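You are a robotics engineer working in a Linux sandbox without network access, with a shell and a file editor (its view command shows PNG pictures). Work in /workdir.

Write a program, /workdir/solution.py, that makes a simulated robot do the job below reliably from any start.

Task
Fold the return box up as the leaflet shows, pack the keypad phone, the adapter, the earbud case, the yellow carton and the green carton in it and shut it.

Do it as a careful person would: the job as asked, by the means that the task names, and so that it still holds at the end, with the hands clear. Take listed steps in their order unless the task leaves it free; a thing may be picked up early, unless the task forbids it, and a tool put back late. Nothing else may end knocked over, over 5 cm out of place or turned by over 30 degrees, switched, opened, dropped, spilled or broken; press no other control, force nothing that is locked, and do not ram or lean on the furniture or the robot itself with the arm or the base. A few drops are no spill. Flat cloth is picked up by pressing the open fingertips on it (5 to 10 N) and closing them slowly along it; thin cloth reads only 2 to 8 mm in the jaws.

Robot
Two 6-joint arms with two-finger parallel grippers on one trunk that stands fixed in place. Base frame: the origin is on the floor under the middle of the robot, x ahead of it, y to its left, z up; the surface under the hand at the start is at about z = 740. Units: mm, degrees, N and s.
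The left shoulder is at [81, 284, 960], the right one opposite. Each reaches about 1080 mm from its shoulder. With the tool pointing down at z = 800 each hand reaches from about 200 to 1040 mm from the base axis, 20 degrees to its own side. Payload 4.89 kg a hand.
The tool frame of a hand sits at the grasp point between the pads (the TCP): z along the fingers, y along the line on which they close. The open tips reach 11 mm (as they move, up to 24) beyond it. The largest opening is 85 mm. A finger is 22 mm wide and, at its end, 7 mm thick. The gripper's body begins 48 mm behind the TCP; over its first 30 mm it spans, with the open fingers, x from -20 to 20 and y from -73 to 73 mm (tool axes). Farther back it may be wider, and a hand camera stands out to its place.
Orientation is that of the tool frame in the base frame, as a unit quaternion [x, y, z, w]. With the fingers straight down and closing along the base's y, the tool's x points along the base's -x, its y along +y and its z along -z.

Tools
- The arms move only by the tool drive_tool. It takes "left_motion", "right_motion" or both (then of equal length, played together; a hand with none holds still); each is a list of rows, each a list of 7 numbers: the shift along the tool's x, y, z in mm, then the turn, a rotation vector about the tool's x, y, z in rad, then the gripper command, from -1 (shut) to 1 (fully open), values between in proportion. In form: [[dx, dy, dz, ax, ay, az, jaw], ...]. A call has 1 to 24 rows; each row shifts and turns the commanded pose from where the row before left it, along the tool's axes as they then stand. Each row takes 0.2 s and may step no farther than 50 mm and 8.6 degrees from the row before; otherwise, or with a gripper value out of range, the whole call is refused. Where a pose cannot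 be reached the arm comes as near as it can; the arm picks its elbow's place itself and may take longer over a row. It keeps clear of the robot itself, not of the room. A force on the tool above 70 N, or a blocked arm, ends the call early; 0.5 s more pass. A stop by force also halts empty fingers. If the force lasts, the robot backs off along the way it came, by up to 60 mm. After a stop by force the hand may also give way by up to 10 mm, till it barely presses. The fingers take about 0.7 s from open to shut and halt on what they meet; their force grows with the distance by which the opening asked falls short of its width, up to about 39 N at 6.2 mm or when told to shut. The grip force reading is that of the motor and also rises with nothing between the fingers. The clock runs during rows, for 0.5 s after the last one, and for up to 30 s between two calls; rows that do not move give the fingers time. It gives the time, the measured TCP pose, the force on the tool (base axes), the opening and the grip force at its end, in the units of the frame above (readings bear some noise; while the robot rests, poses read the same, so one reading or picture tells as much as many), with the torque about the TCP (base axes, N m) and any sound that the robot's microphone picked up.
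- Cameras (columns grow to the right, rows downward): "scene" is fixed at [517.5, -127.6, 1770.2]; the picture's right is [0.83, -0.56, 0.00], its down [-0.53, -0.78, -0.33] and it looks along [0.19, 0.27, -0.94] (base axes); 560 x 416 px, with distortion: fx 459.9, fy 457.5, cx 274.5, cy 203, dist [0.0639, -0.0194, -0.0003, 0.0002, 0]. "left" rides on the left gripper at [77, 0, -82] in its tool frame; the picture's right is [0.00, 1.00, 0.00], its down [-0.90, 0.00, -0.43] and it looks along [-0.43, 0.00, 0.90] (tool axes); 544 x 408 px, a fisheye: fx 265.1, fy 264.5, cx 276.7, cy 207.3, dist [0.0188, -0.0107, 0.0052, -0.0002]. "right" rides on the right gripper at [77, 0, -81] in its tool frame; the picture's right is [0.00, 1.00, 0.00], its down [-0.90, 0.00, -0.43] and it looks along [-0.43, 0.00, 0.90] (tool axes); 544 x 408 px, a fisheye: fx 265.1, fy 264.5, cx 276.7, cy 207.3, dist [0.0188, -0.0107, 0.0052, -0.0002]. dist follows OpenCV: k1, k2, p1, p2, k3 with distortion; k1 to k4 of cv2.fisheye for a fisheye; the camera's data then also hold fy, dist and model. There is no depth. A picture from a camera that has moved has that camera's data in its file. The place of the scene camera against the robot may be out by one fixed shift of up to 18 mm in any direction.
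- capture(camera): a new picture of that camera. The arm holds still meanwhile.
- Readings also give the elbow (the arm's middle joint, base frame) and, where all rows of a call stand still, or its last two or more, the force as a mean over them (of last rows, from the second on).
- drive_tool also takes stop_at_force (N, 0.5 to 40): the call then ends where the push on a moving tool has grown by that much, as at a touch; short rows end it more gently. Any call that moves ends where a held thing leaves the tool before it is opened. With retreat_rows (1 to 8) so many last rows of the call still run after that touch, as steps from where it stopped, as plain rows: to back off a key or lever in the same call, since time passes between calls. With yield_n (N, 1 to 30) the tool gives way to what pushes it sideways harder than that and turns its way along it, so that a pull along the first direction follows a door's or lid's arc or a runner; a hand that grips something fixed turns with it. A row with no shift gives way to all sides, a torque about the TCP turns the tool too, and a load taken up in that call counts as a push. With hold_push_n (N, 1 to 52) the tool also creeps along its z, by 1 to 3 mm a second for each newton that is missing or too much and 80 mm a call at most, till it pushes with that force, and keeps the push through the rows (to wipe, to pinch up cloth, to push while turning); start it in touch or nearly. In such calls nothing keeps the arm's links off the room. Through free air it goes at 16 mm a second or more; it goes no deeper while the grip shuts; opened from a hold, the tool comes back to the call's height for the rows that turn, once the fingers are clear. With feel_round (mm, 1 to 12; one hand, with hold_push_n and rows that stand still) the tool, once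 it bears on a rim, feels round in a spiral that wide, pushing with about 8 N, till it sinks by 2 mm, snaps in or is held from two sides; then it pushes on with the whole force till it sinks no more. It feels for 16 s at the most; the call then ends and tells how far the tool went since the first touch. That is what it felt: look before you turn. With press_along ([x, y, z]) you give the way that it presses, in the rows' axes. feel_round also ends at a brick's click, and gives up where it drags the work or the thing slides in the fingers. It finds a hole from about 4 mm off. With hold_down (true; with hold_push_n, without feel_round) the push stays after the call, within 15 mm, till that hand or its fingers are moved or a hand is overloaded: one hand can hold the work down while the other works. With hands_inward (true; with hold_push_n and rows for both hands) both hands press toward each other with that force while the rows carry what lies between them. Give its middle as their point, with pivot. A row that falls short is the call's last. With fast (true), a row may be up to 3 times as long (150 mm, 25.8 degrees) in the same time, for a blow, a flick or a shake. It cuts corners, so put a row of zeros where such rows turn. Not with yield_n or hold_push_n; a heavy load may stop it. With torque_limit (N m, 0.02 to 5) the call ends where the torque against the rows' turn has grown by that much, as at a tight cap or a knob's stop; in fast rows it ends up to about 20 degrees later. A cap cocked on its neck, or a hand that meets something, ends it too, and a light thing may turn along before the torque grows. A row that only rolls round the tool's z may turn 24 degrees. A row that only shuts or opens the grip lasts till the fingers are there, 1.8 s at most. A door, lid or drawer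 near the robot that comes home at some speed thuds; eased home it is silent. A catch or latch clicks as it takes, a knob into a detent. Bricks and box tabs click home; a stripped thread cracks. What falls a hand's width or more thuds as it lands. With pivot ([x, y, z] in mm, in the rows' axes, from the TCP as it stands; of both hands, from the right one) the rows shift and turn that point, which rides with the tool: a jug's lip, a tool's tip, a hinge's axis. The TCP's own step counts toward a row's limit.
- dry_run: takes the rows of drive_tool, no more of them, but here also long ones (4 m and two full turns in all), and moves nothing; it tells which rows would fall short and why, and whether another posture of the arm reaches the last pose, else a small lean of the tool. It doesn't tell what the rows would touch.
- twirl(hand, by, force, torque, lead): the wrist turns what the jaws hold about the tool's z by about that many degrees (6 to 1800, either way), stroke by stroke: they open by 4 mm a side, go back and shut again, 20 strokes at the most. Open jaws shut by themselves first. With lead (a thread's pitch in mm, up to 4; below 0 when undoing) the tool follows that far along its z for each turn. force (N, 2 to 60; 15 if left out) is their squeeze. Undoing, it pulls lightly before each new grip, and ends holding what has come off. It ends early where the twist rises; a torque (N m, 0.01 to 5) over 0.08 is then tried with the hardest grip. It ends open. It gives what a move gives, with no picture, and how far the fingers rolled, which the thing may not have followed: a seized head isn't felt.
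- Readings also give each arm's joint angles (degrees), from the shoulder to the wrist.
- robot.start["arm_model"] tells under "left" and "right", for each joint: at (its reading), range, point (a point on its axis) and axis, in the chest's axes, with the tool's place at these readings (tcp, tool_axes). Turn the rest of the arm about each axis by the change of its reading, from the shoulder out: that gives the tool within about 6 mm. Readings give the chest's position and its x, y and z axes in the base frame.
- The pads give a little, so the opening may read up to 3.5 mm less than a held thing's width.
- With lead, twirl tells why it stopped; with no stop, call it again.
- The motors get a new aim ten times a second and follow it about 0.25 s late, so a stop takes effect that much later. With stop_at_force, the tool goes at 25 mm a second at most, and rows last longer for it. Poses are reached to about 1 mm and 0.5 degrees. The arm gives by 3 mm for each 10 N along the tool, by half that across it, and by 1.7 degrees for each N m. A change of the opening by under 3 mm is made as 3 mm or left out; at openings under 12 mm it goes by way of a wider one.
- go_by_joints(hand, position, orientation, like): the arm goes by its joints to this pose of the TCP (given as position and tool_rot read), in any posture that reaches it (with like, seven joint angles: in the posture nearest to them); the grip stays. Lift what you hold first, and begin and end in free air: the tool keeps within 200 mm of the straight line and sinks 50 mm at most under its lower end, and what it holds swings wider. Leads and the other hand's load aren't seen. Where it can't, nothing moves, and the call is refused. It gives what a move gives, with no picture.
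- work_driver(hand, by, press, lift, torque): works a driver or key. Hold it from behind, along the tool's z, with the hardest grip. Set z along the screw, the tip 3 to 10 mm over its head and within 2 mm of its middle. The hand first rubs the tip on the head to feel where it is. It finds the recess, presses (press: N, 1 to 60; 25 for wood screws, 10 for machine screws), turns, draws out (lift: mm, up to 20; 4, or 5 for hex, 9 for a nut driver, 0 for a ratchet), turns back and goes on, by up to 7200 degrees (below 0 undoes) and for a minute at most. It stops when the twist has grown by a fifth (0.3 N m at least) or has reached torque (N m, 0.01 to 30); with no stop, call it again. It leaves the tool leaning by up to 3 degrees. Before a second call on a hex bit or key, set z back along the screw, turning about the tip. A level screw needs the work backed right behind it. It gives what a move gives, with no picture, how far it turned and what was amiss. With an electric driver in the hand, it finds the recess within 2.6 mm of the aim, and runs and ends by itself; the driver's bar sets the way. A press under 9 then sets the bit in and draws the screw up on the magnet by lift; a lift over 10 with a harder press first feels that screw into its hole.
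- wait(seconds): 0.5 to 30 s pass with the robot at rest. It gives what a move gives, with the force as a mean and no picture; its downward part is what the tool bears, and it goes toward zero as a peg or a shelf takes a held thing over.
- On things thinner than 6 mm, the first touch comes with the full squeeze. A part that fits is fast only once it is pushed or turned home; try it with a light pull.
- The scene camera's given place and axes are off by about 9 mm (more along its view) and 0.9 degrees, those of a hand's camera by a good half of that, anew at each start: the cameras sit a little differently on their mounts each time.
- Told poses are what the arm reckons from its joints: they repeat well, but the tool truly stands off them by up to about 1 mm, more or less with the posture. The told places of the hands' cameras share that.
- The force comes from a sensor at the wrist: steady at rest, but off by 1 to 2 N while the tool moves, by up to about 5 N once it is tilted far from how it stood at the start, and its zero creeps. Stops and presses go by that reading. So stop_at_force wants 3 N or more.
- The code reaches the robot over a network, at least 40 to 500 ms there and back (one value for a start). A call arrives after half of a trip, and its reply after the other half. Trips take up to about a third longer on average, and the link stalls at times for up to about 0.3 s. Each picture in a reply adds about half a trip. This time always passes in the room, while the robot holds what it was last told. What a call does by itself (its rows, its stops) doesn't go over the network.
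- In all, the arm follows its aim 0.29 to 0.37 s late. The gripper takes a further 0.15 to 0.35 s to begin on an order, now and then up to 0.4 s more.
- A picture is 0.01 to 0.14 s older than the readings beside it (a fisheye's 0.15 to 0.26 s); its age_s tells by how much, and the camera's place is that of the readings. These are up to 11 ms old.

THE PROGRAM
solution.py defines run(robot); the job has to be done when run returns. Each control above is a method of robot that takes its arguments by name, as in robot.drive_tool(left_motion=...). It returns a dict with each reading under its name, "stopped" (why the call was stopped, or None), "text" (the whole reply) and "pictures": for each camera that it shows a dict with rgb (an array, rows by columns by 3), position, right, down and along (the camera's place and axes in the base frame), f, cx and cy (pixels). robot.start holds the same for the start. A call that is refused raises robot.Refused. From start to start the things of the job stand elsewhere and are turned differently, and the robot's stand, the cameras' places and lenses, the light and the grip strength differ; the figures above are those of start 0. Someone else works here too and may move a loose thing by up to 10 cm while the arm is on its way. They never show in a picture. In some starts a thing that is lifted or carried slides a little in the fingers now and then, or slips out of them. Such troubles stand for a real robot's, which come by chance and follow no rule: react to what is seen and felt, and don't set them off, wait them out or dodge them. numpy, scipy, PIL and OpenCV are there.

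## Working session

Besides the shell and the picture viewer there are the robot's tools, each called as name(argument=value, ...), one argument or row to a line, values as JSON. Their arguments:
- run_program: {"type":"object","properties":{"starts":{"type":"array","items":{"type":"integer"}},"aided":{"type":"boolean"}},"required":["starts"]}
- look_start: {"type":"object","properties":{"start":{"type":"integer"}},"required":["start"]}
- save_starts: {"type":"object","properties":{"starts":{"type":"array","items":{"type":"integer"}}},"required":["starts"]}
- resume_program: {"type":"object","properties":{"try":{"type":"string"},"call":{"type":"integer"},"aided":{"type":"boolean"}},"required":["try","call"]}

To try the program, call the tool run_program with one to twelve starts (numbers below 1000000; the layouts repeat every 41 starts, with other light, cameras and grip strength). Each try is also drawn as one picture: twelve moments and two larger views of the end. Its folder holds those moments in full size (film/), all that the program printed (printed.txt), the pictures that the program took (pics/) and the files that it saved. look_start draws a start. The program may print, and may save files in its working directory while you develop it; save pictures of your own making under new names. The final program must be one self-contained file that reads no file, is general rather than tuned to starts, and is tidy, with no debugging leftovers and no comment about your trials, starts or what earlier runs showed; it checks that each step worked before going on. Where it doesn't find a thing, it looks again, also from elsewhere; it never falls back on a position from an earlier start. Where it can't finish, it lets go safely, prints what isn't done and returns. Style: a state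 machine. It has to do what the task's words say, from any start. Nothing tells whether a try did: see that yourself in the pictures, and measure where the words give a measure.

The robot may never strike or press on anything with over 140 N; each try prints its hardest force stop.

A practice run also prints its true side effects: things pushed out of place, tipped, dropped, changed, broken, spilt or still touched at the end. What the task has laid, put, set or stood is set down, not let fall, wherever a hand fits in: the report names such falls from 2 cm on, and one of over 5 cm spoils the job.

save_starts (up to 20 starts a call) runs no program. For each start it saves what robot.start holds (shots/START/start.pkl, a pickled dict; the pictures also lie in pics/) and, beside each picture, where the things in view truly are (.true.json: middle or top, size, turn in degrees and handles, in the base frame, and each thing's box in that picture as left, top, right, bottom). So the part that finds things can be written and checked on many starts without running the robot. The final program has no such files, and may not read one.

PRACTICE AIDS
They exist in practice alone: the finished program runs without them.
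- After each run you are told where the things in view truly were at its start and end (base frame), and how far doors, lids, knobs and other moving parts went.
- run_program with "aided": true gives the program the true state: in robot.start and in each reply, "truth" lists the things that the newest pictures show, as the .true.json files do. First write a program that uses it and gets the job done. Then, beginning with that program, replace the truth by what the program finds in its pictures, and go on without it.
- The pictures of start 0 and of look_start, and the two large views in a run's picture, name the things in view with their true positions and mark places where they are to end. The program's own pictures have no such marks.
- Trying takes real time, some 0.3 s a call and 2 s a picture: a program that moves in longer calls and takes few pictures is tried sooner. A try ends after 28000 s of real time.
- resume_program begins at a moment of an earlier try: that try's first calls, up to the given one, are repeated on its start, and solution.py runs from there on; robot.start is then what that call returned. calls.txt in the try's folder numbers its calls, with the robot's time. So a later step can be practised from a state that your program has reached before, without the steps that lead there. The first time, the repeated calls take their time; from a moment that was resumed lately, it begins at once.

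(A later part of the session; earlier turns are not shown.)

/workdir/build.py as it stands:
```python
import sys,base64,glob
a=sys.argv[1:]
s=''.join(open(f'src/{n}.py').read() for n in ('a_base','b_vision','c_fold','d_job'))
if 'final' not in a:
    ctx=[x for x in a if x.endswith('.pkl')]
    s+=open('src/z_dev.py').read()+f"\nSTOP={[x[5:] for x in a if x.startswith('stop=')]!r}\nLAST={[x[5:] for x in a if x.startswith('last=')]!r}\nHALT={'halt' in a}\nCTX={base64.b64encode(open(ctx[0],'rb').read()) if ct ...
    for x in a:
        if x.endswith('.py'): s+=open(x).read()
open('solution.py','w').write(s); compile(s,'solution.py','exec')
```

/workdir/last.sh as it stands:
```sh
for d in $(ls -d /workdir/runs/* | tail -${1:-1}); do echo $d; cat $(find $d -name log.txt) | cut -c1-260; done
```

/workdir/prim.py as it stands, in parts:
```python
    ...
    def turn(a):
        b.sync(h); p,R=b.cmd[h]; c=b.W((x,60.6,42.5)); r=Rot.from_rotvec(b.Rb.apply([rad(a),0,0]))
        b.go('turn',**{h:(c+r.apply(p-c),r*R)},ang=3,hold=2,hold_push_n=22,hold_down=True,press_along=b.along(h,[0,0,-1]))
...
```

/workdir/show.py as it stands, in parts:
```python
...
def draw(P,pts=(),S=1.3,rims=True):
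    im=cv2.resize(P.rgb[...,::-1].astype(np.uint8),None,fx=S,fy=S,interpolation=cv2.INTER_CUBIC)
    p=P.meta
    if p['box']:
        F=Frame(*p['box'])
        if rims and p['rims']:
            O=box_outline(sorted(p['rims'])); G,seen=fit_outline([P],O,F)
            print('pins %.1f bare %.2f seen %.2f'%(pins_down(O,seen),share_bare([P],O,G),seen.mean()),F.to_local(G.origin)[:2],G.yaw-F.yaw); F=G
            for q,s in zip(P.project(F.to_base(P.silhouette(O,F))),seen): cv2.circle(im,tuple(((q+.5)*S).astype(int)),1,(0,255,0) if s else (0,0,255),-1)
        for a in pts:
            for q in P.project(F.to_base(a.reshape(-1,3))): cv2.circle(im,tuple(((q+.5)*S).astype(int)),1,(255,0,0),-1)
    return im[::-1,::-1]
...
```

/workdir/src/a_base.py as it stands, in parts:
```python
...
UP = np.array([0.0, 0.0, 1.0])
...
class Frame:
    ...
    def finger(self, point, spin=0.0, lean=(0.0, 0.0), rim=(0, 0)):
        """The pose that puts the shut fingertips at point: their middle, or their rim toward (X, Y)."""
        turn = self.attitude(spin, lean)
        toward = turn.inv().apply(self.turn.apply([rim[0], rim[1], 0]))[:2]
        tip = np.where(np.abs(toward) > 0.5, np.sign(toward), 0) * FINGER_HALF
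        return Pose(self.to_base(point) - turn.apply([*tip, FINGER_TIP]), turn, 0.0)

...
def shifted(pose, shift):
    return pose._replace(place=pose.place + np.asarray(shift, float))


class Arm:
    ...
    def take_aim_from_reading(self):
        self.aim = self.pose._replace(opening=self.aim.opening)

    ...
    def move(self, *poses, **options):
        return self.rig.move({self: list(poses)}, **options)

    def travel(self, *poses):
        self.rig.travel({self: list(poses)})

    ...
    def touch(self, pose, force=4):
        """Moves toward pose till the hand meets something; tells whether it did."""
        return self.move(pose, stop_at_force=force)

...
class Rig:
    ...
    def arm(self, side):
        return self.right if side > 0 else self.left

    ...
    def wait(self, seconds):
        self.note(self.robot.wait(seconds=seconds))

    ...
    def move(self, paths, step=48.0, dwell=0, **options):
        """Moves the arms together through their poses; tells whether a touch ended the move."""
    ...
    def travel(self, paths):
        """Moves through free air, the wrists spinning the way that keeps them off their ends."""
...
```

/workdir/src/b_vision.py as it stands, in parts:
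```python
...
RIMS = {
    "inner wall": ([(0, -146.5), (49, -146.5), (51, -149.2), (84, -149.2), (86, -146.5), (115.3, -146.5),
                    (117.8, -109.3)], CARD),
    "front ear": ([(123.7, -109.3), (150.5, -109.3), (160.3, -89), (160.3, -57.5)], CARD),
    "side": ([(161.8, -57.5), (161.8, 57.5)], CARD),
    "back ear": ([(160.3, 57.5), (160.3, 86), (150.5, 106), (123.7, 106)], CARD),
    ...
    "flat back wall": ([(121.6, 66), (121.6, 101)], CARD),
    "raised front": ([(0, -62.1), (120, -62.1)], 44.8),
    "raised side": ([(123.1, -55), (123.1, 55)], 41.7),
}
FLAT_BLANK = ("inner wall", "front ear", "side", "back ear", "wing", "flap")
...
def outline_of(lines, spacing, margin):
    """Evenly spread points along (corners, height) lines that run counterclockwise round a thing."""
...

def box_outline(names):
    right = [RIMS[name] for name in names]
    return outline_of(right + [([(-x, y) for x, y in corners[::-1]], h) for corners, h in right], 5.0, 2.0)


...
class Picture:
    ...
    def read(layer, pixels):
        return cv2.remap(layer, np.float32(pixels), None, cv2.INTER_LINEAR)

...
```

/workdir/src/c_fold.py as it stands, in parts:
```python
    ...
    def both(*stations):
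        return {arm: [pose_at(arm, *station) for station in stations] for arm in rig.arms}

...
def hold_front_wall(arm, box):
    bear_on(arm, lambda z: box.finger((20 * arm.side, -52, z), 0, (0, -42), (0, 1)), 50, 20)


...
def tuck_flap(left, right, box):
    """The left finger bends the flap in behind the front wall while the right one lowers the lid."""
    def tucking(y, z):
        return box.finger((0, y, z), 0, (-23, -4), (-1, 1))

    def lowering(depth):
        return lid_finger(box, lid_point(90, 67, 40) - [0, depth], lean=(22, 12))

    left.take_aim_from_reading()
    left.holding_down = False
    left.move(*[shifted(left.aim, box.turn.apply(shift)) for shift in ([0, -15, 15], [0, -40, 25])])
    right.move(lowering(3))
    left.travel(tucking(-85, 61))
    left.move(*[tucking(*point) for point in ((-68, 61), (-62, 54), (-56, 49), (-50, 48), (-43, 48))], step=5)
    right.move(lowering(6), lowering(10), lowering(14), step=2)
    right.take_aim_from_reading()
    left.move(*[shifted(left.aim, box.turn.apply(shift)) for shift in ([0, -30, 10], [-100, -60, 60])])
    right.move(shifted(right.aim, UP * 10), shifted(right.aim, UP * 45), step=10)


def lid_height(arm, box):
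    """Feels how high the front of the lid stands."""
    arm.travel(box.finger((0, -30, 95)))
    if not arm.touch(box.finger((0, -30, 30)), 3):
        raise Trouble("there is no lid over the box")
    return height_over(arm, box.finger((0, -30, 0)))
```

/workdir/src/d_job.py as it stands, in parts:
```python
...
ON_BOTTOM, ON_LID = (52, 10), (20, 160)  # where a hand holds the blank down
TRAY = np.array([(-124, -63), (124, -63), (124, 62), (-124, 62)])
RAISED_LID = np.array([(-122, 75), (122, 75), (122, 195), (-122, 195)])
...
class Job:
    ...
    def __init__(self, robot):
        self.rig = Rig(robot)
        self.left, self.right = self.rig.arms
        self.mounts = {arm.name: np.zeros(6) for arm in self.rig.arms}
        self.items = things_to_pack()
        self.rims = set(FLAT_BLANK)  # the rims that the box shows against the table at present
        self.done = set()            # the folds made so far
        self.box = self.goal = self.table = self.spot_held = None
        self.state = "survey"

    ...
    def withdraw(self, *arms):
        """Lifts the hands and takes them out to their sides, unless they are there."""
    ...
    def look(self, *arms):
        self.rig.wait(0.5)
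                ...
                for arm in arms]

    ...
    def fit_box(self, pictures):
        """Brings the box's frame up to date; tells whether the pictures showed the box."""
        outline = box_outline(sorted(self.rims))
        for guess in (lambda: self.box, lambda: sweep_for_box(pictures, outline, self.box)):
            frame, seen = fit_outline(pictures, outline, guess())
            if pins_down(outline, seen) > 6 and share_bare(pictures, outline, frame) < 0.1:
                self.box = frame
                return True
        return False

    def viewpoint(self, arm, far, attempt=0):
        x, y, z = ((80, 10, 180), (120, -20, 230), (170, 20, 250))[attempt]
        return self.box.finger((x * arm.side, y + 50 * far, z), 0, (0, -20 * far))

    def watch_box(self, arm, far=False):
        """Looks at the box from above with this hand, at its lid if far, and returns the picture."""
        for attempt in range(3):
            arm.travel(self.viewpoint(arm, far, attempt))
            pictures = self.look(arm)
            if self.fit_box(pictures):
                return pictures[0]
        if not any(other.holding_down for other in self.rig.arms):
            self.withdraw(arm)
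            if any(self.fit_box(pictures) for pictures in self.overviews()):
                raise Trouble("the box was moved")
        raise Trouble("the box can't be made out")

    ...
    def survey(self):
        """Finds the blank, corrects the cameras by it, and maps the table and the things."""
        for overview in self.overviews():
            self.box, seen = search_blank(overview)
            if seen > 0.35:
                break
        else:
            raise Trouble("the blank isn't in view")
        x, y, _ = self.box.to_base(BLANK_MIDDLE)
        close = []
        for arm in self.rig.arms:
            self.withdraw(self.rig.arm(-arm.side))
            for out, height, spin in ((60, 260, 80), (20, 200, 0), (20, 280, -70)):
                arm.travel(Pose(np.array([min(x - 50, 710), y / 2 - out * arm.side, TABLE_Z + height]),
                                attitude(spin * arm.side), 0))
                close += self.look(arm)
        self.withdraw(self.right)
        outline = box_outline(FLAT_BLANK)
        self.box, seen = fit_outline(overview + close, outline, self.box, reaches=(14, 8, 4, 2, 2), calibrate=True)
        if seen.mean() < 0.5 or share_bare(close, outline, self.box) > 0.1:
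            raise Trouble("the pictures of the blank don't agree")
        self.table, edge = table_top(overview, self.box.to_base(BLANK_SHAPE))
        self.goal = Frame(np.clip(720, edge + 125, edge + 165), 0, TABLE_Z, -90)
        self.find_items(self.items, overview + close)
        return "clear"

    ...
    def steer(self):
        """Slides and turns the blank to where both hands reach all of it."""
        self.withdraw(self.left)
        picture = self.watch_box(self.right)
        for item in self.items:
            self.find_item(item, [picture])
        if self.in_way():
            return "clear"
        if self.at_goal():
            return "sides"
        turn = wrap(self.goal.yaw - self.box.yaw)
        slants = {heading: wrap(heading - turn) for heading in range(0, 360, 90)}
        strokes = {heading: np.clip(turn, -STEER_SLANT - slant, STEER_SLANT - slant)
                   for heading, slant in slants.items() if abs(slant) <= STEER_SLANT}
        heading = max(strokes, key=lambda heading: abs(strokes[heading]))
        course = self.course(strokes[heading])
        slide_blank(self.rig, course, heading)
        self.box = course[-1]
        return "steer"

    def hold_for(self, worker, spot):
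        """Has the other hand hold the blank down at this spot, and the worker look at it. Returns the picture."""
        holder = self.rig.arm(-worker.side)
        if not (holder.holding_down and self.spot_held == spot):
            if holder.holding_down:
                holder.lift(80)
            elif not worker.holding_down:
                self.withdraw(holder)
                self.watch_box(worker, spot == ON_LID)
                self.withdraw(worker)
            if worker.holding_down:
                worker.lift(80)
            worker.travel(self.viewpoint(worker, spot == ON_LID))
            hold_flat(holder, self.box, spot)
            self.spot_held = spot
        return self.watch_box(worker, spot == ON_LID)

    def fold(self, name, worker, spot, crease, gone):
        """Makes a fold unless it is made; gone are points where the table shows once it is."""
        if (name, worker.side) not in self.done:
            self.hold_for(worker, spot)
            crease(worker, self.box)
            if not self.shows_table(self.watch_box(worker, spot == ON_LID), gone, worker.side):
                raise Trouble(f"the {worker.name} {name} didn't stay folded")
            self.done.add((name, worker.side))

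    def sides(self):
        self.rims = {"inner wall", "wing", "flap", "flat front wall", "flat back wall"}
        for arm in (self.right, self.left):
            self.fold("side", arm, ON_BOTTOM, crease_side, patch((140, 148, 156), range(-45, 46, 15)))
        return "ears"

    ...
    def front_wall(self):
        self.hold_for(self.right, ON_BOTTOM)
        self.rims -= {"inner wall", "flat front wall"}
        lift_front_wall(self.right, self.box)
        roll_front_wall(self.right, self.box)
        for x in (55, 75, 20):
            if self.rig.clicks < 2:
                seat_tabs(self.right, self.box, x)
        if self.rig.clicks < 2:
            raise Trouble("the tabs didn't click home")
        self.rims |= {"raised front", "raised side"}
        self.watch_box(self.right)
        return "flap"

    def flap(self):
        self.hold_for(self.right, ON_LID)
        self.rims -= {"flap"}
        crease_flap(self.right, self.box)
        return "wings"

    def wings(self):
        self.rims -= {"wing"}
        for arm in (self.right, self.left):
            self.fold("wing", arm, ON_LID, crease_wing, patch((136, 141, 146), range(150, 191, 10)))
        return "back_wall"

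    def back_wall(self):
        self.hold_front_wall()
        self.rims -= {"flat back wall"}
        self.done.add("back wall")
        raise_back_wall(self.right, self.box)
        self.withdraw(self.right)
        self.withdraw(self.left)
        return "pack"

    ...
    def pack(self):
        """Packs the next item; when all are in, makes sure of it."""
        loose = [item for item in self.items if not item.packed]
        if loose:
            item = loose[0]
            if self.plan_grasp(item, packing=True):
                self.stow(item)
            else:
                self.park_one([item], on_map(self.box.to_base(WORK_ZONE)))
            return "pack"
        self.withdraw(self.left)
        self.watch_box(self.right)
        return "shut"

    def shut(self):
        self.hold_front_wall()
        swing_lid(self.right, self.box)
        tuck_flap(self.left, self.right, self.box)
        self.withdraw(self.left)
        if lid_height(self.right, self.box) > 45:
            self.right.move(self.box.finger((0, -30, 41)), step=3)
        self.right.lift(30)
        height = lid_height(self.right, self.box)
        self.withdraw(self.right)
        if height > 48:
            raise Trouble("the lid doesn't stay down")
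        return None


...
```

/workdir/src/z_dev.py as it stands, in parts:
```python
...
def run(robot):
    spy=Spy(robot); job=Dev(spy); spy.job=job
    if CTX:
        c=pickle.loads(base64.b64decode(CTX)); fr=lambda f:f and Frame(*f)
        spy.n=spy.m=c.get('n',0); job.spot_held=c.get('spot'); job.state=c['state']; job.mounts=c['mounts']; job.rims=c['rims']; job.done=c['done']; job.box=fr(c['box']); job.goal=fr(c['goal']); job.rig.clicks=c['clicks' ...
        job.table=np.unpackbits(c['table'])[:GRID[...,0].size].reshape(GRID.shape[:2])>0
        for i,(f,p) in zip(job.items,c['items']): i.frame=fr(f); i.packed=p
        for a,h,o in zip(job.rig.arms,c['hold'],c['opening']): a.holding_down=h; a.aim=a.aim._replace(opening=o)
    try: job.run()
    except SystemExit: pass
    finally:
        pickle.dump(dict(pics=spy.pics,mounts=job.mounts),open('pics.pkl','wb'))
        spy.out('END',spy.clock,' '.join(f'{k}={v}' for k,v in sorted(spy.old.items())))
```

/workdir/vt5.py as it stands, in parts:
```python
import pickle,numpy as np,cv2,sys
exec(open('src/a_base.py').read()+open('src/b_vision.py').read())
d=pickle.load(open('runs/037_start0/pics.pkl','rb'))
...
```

```bash
cd /workdir && python - <<'E'
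p='src/b_vision.py'; s=open(p).read()
s=s.replace('''([(0, -62.1), (120, -62.1)], 44.8)''','''([(0, -61.4), (120, -61.4)], 44.3)''').replace('''([(123.1, -55), (123.1, 55)], 41.7)''','''([(121.4, -55), (121.4, 55)], 41.7)''')
s=s.replace('''def box_outline(names):
    right = [RIMS[name] for name in names]
    return outline_of(right + [([(-x, y) for x, y in corners[::-1]], h) for corners, h in right], 5.0, 2.0)
''','''def both(*names):
    """These rims on the left and on the right."""
    return set(product(names, (-1, 1)))


def box_outline(rims):
    lines = [([(x * side, y) for x, y in RIMS[name][0][::side]], RIMS[name][1]) for name, side in sorted(rims)]
    return outline_of(lines, 5.0, 2.0)
''')
s=s.replace("box_outline(FLAT_BLANK)","box_outline(both(*FLAT_BLANK))")
open(p,'w').write(s)
p='src/d_job.py'; s=open(p).read()
s=s.replace("box_outline(FLAT_BLANK)","box_outline(both(*FLAT_BLANK))").replace("set(FLAT_BLANK)  #","both(*FLAT_BLANK)  #").replace("self.done = set()            #","self.done = set()              #")
s=s.replace("box_outline(sorted(self.rims))","box_outline(self.rims)")
s=s.replace('''self.rims = {"inner wall", "wing", "flap", "flat front wall", "flat back wall"}''','''self.rims = both("inner wall", "wing", "flap", "flat front wall", "flat back wall")''')
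s=s.replace('''self.rims -= {"inner wall", "flat front wall"}''','''self.rims -= both("inner wall", "flat front wall")''')
s=s.replace('''self.rims |= {"raised front", "raised side"}''','''self.rims |= both("raised front", "raised side")''')
s=s.replace('''self.rims -= {"flap"}''','''self.rims -= both("flap")''').replace('''        self.rims -= {"wing"}\n''','').replace('''self.rims -= {"flat back wall"}''','''self.rims -= both("flat back wall")''')
s=s.replace('''            crease(worker, self.box)
''','''            self.rims.discard((name, worker.side))
            crease(worker, self.box)
''')
a=s.index("    def viewpoint"); b=s.index("            pictures = self.look(arm)\n            if self.fit_box")
s=s[:a]+'''    def viewpoint(self, arm, view):
        x, y, z, lean = view
        return self.box.finger((x * arm.side, y, z), 0, (0, lean))

    def watch_box(self, arm, view):
        """Looks at the box from above with this hand, and returns the picture."""
        for farther in ((0, 0, 0, 0), (40, -30, 50, 0), (90, 10, 70, 0)):
            arm.travel(self.viewpoint(arm, np.add(view, farther)))
'''+s[b:]
s=s.replace("self.watch_box(worker, spot == ON_LID)","self.watch_box(worker, VIEWS[spot])").replace("self.viewpoint(worker, spot == ON_LID)","self.viewpoint(worker, VIEWS[spot])")
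s=s.replace("picture = self.watch_box(self.right)","picture = self.watch_box(self.right, OVER_TRAY)")
s=s.replace('''        self.rims |= both("raised front", "raised side")
        self.watch_box(self.right)''','''        self.rims |= both("raised front", "raised side")
        self.watch_box(self.right, VIEWS[ON_BOTTOM])''')
s=s.replace("TRAY = np.array",'''VIEWS = {ON_BOTTOM: (80, 10, 180, 0), ON_LID: (80, 60, 200, -14)}  # the other fingertips' X, Y, z and lean
OVER_TRAY = (0, 40, 200, 0)
TRAY = np.array''',1)
s=s.replace('''        self.watch_box(self.right)
        self.right.travel(self.box.finger((150, 10, 190)))
        hold_front_wall(self.left, self.box)
        self.fit_box(self.look(self.right))
''','''        self.watch_box(self.right, OVER_TRAY)
        self.right.travel(self.box.finger((110, 60, 200)))
        hold_front_wall(self.left, self.box)
''')
s=s.replace('''        self.withdraw(self.left)
        self.watch_box(self.right)
        return "shut"''','''        return "shut"''')
a=s.index("        self.withdraw(self.left)\n        if lid_height"); b=s.index("        height = lid_height")
s=s[:a]+"        self.withdraw(self.left)\n"+s[b:]
open(p,'w').write(s)
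p='src/c_fold.py'; s=open(p).read()
a=s.index("    right.take_aim_from_reading()\n    left.move(*[shifted(left.aim, box.turn.apply(shift)) for shift in ([0, -30, 10]"); b=s.index("def lid_height")
s=s[:a]+'''    left.move(tucking(-60, 52), tucking(-66, 80), step=10)
    right.move(lowering(17), lowering(20), step=2)
    left.move(tucking(-34, 80), tucking(-34, 62))
    left.touch(tucking(-34, 38), 12)
    right.take_aim_from_reading()
    right.move(shifted(right.aim, UP * 10), shifted(right.aim, box.turn.apply([80, 0, 80])))
    left.rig.wait(4)
    left.move(tucking(-34, 50), tucking(-34, 80), step=4)


'''+s[b:]
open(p,'w').write(s)
p='src/z_dev.py'; s=open(p).read()
s=s.replace("job.rims=c['rims']","job.rims=both(*c['rims']) if isinstance(min(c['rims']),str) else c['rims']")
open(p,'w').write(s)
s=open('show.py').read().replace("O=box_outline(sorted(p['rims']))","O=box_outline(both(*p['rims']) if isinstance(min(p['rims']),str) else p['rims'])"); open('show.py','w').write(s)
E
python build.py halt runs/046_start0/ctx_334.pkl
```

```text
(no output)
```

resume_program(
  try="runs/046_start0",
  call=334,
  aided=true,
)

```text
start 0: the program ran to its end; ended at 714 s after 34 calls; force stops 0; side effects: none; picture: runs/047_start0/film.png
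truly, at the start (base frame, mm): return box middle [745.0, 21.0, 741.0], turned -62.0 degrees; keypad phone middle [725.0, -237.0, 748.0], turned -172.0 degrees; return box inside top [747.0, 22.0, 743.0], turned -62.0 degrees; adapter middle [917.0, 323.0, 749.0], turned 62.0 degrees; earbud case middle [616.0, 369.0, 749.0], turned 32.0 degrees; yellow carton middle [919.0, -208.0, 749.0], turned -59.0 degrees; green carton middle [785.0, 379.0, 748.0], turned 162.0 degrees; return box right front ear middle [740.0, -143.0, 741.0], turned to 0.0 degrees (shut 90.0, open 0.0); return box inner wall middle [632.0, -40.0, 741.0], turned to -0.0 degrees (shut 90.0, open 0.0); return box wall top middle [653.0, -29.0, 741.0], turned to -0.0 degrees (shut 90.0, open 0.0); return box front wall middle [674.0, -18.0, 741.0], turned to -0.0 degrees (shut 90.0, open 0.0); return box right side middle [813.0, -104.0, 741.0], turned to 0.0 degrees (shut 90.0, open 0.0); return box left back ear middle [748.0, 184.0, 741.0], turned to 0.0 degrees (shut 90.0, open 0.0); return box left lid wing middle [823.0, 213.0, 741.0], turned to 0.0 degrees (shut 90.0, open 0.0); return box left side middle [677.0, 146.0, 741.0], turned to 0.0 degrees (shut 90.0, open 0.0); return box left front ear middle [605.0, 106.0, 741.0], turned to 0.0 degrees (shut 90.0, open 0.0)
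truly, at the end (base frame, mm): return box middle [724.0, 1.0, 741.0], turned -91.0 degrees; keypad phone middle [750.0, -48.0, 751.0], turned 179.0 degrees; return box inside top [726.0, 1.0, 743.0], turned -91.0 degrees; yellow carton middle [754.0, 55.0, 752.0], turned 0.0 degrees; return box left side middle [726.0, 122.0, 762.0], turned to 90.3 degrees (shut 90.0, open 0.0); return box right side middle [722.0, -120.0, 762.0], turned to 90.4 degrees (shut 90.0, open 0.0); return box right lid wing middle [727.0, -116.0, 764.0], turned to 90.1 degrees (shut 90.0, open 0.0); return box left lid wing middle [731.0, 116.0, 764.0], turned to 98.4 degrees (shut 90.0, open 0.0); return box right back ear middle [780.0, -98.0, 762.0], turned to 89.3 degrees (shut 90.0, open 0.0); return box left back ear middle [783.0, 98.0, 762.0], turned to 89.3 degrees (shut 90.0, open 0.0); return box wall top middle [666.0, 2.0, 783.0], turned to 82.3 degrees (shut 90.0, open 0.0); return box front wall middle [663.0, 2.0, 762.0], turned to 89.3 degrees (shut 90.0, open 0.0); return box inner wall middle [670.0, 2.0, 763.0], turned to 96.7 degrees (shut 90.0, open 0.0)
truly, parts that move: return box right front ear turns from 90 (shut) to 0 (open) degrees: 0 at the start, 0 to 0 on the way, 0 at the end; return box inner wall turns from 90 (shut) to 0 (open) degrees: -0 at the start, -0 to 96.9 on the way, 96.7 at the end; return box wall top turns from 90 (shut) to 0 (open) degrees: -0 at the start, -0 to 82.3 on the way, 82.3 at the end; return box front wall turns from 90 (shut) to 0 (open) degrees: -0 at the start, -0 to 90.6 on the way, 89.3 at the end; return box right side turns from 90 (shut) to 0 (open) degrees: 0 at the start, 0 to 90.5 on the way, 90.4 at the end; return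 box left back ear turns from 90 (shut) to 0 (open) degrees: 0 at the start, 0 to 90.1 on the way, 89.3 at the end; return box left lid wing turns from 90 (shut) to 0 (open) degrees: 0 at the start, 0 to 172 on the way, 98.4 at the end; return box left side turns from 90 (shut) to 0 (open) degrees: 0 at the start, 0 to 90.5 on the way, 90.3 at the end
The box is folded, packed and shut.
```

```bash
cd /workdir && bash last.sh | grep -v -E "bear_on" | cut -c1-170
```

```text
/workdir/runs/047_start0
=== pack after call 334 [0] box [723.8 -0.4 740.0 -90.6]
=== shut after call 334 [0] box [723.8 -0.4 740.0 -90.6]
335 [644] withdraw  l[-71.5 -18.9 184.7] F[0.1 0.4 -0.8] w59  
336 [646] withdraw  l[-379.1 -166.4 239.6] F[0.6 0.0 -0.2] w0  RBE=86 RLW=90 RS=90
337 [650] watch_box  r[0.7 40.5 224.2] F[0.1 0.0 0.6] w0  
339 [650] look right0 
340 [654] hold_front_wall  r[110.3 60.3 224.2] F[-0.1 0.4 0.7] w0  
344 [662] hold_down  l[-19.9 -76.7 60.6] F[-1.2 -4.1 19.4] w0  FW=91
345 [665] swing_lid  r[43.8 111.0 214.4] F[0.0 -1.7 -0.4] w0  
346 [666] swing_lid  r[44.8 196.1 109.2] F[-0.7 -1.2 0.4] w0  
347 [668] swing_lid  r[12.7 86.2 161.4] F[0.4 0.2 -0.3] w0  BW=81 L=5
348 [670] swing_lid  r[6.9 3.2 108.5] F[-1.3 1.1 2.2] w0  BW=91 L=58
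349 [672] swing_lid  r[7.0 41.5 82.9] F[-0.3 -1.2 4.8] w0  L=60 LBE=90 RBE=90
350 [673] tuck_flap  l[-19.4 -115.4 75.4] F[0.2 1.4 -1.2] w0  FW=89
351 [674] tuck_flap  r[6.9 41.0 79.6] F[-0.1 0.7 3.9] w0  L=65
352 [676] tuck_flap  l[-2.9 -96.0 75.6] F[-1.0 -0.1 0.4] w0  
353 [679] tuck_flap  l[-2.9 -56.9 71.6] F[-1.3 -5.0 0.9] w0  L=63 LF=105
354 [682] tuck_flap  r[7.2 42.6 72.3] F[-0.5 3.3 12.9] w0  BW=86 L=79
355 [683] tuck_flap  l[-2.5 -78.9 105.1] F[-0.9 -0.0 0.2] w0  L=82 LF=92
356 [685] tuck_flap  r[7.1 40.6 66.0] F[1.6 -3.0 14.0] w0  L=96 LF=83
357 [686] tuck_flap  l[-2.6 -47.1 86.8] F[-1.1 -0.1 0.5] w0  
358 [688] tuck_flap  l[-3.2 -46.9 69.3] F[-1.5 -1.5 3.1] w0 stopped in row 
359 [691] tuck_flap  r[87.2 41.1 146.7] F[-0.2 -0.5 -0.2] w0  LLW=98
361 [699] tuck_flap  l[-3.0 -46.2 102.7] F[-1.1 -0.0 0.2] w0  
362 [700] withdraw  l[-2.6 -46.3 184.1] F[-1.1 -0.3 0.2] w0  
363 [703] withdraw  l[-374.5 -169.6 239.4] F[0.0 -0.2 -0.1] w0  
364 [705] lid_height  r[0.6 -29.4 118.7] F[0.2 0.3 0.4] w0  
365 [708] lid_height  r[-0.0 -29.1 62.3] F[-0.1 0.2 2.0] w0 stopped in row 
366 [709] lift  r[0.6 -29.5 104.5] F[0.5 0.5 -0.1] w0  
367 [710] withdraw  r[0.5 -29.4 185.0] F[-0.3 -0.1 0.2] w0  
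368 [713] withdraw  r[384.2 -157.5 239.6] F[-0.6 0.5 0.8] w0  
END 713.4 BW=86 FW=89 IW=97 L=96 LBE=90 LF=83 LLW=98 LS=90 RBE=90 RLW=90 RS=90 WT=82
```

```bash
cd /workdir; ls; wc -l src/*; cat build.py; cat last.sh
```

```text
build.py
col.py
crops.py
e1.py
e2.py
geo.py
last.sh
lib0.py
mont.py
o41.py
old_survey.py
pics
prim.py
runs
shots
show.py
solution.py
src
start0
tab.py
v
vis0.py
vt.py
vt2.py
vt3.py
vt4.py
vt5.py
  258 src/a_base.py
  316 src/b_vision.py
  293 src/c_fold.py
  504 src/d_job.py
   67 src/z_dev.py
 1438 total
import sys,base64,glob
a=sys.argv[1:]
s=''.join(open(f'src/{n}.py').read() for n in ('a_base','b_vision','c_fold','d_job'))
if 'final' not in a:
    ctx=[x for x in a if x.endswith('.pkl')]
    s+=open('src/z_dev.py').read()+f"\nSTOP={[x[5:] for x in a if x.startswith('stop=')]!r}\nLAST={[x[5:] for x in a if x.startswith('last=')]!r}\nHALT={'halt' in a}\nCTX={base64.b64encode(open(ctx[0],'rb').read()) if ctx else None!r}\n"
    for x in a:
        if x.endswith('.py'): s+=open(x).read()
open('solution.py','w').write(s); compile(s,'solution.py','exec')
for d in $(ls -d /workdir/runs/* | tail -${1:-1}); do echo $d; cat $(find $d -name log.txt) | cut -c1-260; done
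```

```bash
cd /workdir; cat src/a_base.py
```

```text
"""Folds the return box, packs five things in it and shuts it.

Units are mm, degrees, N and s. Places on the box are given in the box frame: the origin lies on the
table under the middle of the bottom, X runs to the right and Y from the front wall toward the lid.
"""
from collections import Counter, namedtuple
from itertools import product

import cv2
import numpy as np
from scipy.optimize import least_squares
from scipy.spatial.transform import Rotation

UP = np.array([0.0, 0.0, 1.0])
FINGER_TIP = 24.0          # reach of the shut fingertips beyond the TCP
FINGER_HALF = (11.0, 7.0)  # half size of the shut fingertips along the tool's x and y
FULL_OPENING = 85.0
SIDE_STIFFNESS = 2.7       # N for each mm that the hand gives across the tool
AXIAL_STIFFNESS = 2.0      # the same along the tool

Pose = namedtuple("Pose", "place turn opening")


class Trouble(Exception):
    """A step that did not work."""


class Slip(Trouble):
    """What was between the fingers has left them."""


def sin(angle):
    return np.sin(np.radians(angle))


def cos(angle):
    return np.cos(np.radians(angle))


def ray(angle):
    return np.stack([cos(angle), sin(angle)], -1)


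def wrap(angle, period=360.0):
    return (angle + period / 2) % period - period / 2


def spin_about_z(angle):
    return Rotation.from_rotvec(UP * angle, degrees=True)


TOOL_DOWN = Rotation.from_quat([0, 1, 0, 0])


def attitude(spin=0.0, lean=(0.0, 0.0)):
    """The tool pointing down, its camera spun from the robot's side, its wrist leaning toward (x, y)."""
    return Rotation.from_rotvec([-lean[1], lean[0], 0], degrees=True) * spin_about_z(spin) * TOOL_DOWN


def spin_and_lean(turn):
    """The inverse of attitude, as one array."""
    back = -turn.apply(UP)
    lean = back[:2] / max(np.hypot(*back[:2]), 1e-9) * np.degrees(np.arccos(np.clip(back[2], -1, 1)))
    return np.array([(turn * attitude(0, lean).inv()).as_rotvec(degrees=True) @ back, *lean])


def tip_reach(opening):
    """How far the fingertips stand beyond the TCP: they swing back as they open."""
    return FINGER_TIP - 0.96 * (56.95 - np.sqrt(57.15 ** 2 - (opening / 2 - 4.9) ** 2))


class Frame:
    """A place and a heading on the table."""

    def __init__(self, x, y, z, yaw):
        self.origin = np.array([x, y, z], float)
        self.yaw = float(yaw)
        self.turn = spin_about_z(yaw)

    def to_base(self, points):
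        points = np.asarray(points, float)
        if points.shape[-1] == 2:
            points = np.concatenate([points, 0 * points[..., :1]], -1)
        return points @ self.turn.as_matrix().T + self.origin

    def to_local(self, points):
        return (np.asarray(points, float) - self.origin) @ self.turn.as_matrix()

    def attitude(self, spin=0.0, lean=(0.0, 0.0)):
        """As attitude(), with the camera starting on this frame's -Y side."""
        return self.turn * attitude(spin + 90, lean)

    def finger(self, point, spin=0.0, lean=(0.0, 0.0), rim=(0, 0)):
        """The pose that puts the shut fingertips at point: their middle, or their rim toward (X, Y)."""
        turn = self.attitude(spin, lean)
        toward = turn.inv().apply(self.turn.apply([rim[0], rim[1], 0]))[:2]
        tip = np.where(np.abs(toward) > 0.5, np.sign(toward), 0) * FINGER_HALF
        return Pose(self.to_base(point) - turn.apply([*tip, FINGER_TIP]), turn, 0.0)

    def jaws(self, x, front, rear, side):
        """The pose that puts the two fingertips at front and rear, both (Y, z), with the camera on side."""
        front, rear = np.array(front, float), np.array(rear, float)
        across = rear - front
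        opening = np.hypot(*across)
        turn = self.attitude(90 * side, (0, -np.degrees(np.arctan2(across[1], across[0]))))
        middle = self.to_base([x, *(front + rear) / 2])
        return Pose(middle - turn.apply(UP * tip_reach(opening)), turn, opening)


def shifted(pose, shift):
    return pose._replace(place=pose.place + np.asarray(shift, float))


class Arm:
    """One arm: its readings, and the pose that it was last told to take."""

    def __init__(self, rig, name, side):
        self.rig, self.name, self.side = rig, name, side
        self.aim = self.pose._replace(opening=FULL_OPENING if self.width > 80 else self.width * (self.width > 2))
        self.holding_down = False

    @property
    def pose(self):
        reading = self.rig.reading
        return Pose(np.array(reading[self.name + "_position"], float),
                    Rotation.from_quat(reading[self.name + "_tool_rot"]), self.width)

    @property
    def width(self):
        return float(self.rig.reading[self.name + "_gripper_width"])

    @property
    def force(self):
        return np.array(self.rig.reading[self.name + "_wrist_force"], float)

    def take_aim_from_reading(self):
        self.aim = self.pose._replace(opening=self.aim.opening)

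    def reach_margin(self, pose):
        """How far short of full stretch the arm stays at this pose."""
        wrist = pose.place - pose.turn.apply(UP * 250) - [60, -420 * self.side, 1020]
        return 925 - np.linalg.norm(wrist)

    def move(self, *poses, **options):
        return self.rig.move({self: list(poses)}, **options)

    def travel(self, *poses):
        self.rig.travel({self: list(poses)})

    def grip(self, opening):
        self.move(self.aim._replace(opening=opening))

    def lift(self, height, shift=(0, 0, 0)):
        """Goes straight up off whatever the hand presses on, then by shift."""
        self.take_aim_from_reading()
        top = shifted(self.aim, UP * height)
        self.holding_down = False
        self.move(top)
        self.take_aim_from_reading()
        if np.any(shift) or top.place[2] - self.aim.place[2] > 30:
            self.travel(shifted(top, shift))

    def touch(self, pose, force=4):
        """Moves toward pose till the hand meets something; tells whether it did."""
        return self.move(pose, stop_at_force=force)

    def hold_down(self, force):
        down = self.aim.turn.inv().apply(-UP)
        self.move(self.aim, dwell=6, hold_push_n=force, hold_down=True, press_along=[float(v) for v in down])
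        self.holding_down = True


class Rig:
    """The robot: turns poses into rows for drive_tool and keeps the newest reading."""

    def __init__(self, robot):
        self.robot = robot
        self.reading = robot.start
        self.clicks = 0
        self.left, self.right = Arm(self, "left", -1), Arm(self, "right", 1)
        self.arms = (self.left, self.right)

    def arm(self, side):
        return self.right if side > 0 else self.left

    def note(self, reply):
        self.reading = reply
        self.clicks += sum(line.count("click") for line in reply["text"].split("\n") if line.startswith("heard"))
        return reply

    def wait(self, seconds):
        self.note(self.robot.wait(seconds=seconds))

    @staticmethod
    def rows(start, end, count):
        spin = (start.turn.inv() * end.turn).as_rotvec() / count
        jaw = float(np.clip(2 * end.opening / FULL_OPENING - 1, -1, 1))
        shifts = [(start.turn * Rotation.from_rotvec(spin * k)).inv().apply(end.place - start.place) / count
                  for k in range(count)]
        return [[float(v) for v in (*shift, *spin, jaw)] for shift in shifts]

    def move(self, paths, step=48.0, dwell=0, **options):
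        """Moves the arms together through their poses; tells whether a touch ended the move."""
        rows = {arm: [] for arm in paths}
        for k in range(len(next(iter(paths.values())))):
            legs = {arm: (path[k - 1] if k else arm.aim, path[k]) for arm, path in paths.items()}
            count = max(max(np.linalg.norm(b.place - a.place) / step,
                            np.degrees((a.turn.inv() * b.turn).magnitude()) / 8.4) for a, b in legs.values())
            for arm, (a, b) in legs.items():
                rows[arm] += self.rows(a, b, max(1, int(np.ceil(count - 1e-6))))
        for arm in paths:
            rows[arm] += [[0.0] * 6 + rows[arm][-1][6:]] * dwell
        for first in range(0, len(next(iter(rows.values()))), 24):
            motions = {arm.name + "_motion": rows[arm][first:first + 24] for arm in paths}
            reply = self.note(self.robot.drive_tool(**motions, **options))
            short = "out of reach" in reply["text"]
            if reply["stopped"] or short:
                break
        touched = bool(reply["stopped"]) and "on the row's line" in reply["stopped"]
        for arm, path in paths.items():
            line = path[-1].place - arm.aim.place
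            if touched and len(path) == 1 and line @ line > 0.01:
                part = (arm.pose.place - arm.aim.place) @ line / (line @ line)
                arm.aim = path[-1]._replace(place=arm.aim.place + part * line)
            else:
                arm.aim = path[-1]
                if reply["stopped"] or short or "hold_push_n" in options:
                    arm.take_aim_from_reading()
        if short:
            raise Trouble("a pose is out of reach")
        if "left the tool" in (reply["stopped"] or ""):
            raise Slip("something slipped out of the fingers")
        if reply["stopped"] and "stop_at_force" not in options:
            raise Trouble("the arm was stopped: " + reply["stopped"])
        return bool(reply["stopped"])

    def travel(self, paths):
        """Moves through free air, the wrists spinning the way that keeps them off their ends."""
        fine = {arm: [] for arm in paths}
        for k in range(len(next(iter(paths.values())))):
            legs = {arm: (path[k - 1] if k else arm.aim, path[k]) for arm, path in paths.items()}
            angles = {arm: (spin_and_lean(a.turn), spin_and_lean(b.turn)) for arm, (a, b) in legs.items()}
            count = max(*(np.linalg.norm(b.place - a.place) / 47 for a, b in legs.values()),
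                        *(np.linalg.norm(b - a) / 8 for a, b in angles.values()), 1)
            for part in np.linspace(0, 1, int(np.ceil(count)) + 1)[1:]:
                for arm, (a, b) in legs.items():
                    spin, *lean = angles[arm][0] + part * (angles[arm][1] - angles[arm][0])
                    fine[arm].append(Pose(a.place + part * (b.place - a.place), attitude(spin, lean), b.opening))
        self.move(fine)
        for arm in paths:
            miss = arm.pose.place - arm.aim.place
            twist = (arm.pose.turn * arm.aim.turn.inv()).as_rotvec()
            if np.linalg.norm(miss) > 1.5 or np.degrees(np.linalg.norm(twist)) > 0.7:
                arm.take_aim_from_reading()
            else:
                arm.aim = Pose(arm.aim.place + miss / 2, Rotation.from_rotvec(twist / 2) * arm.aim.turn,
                               arm.aim.opening)
```

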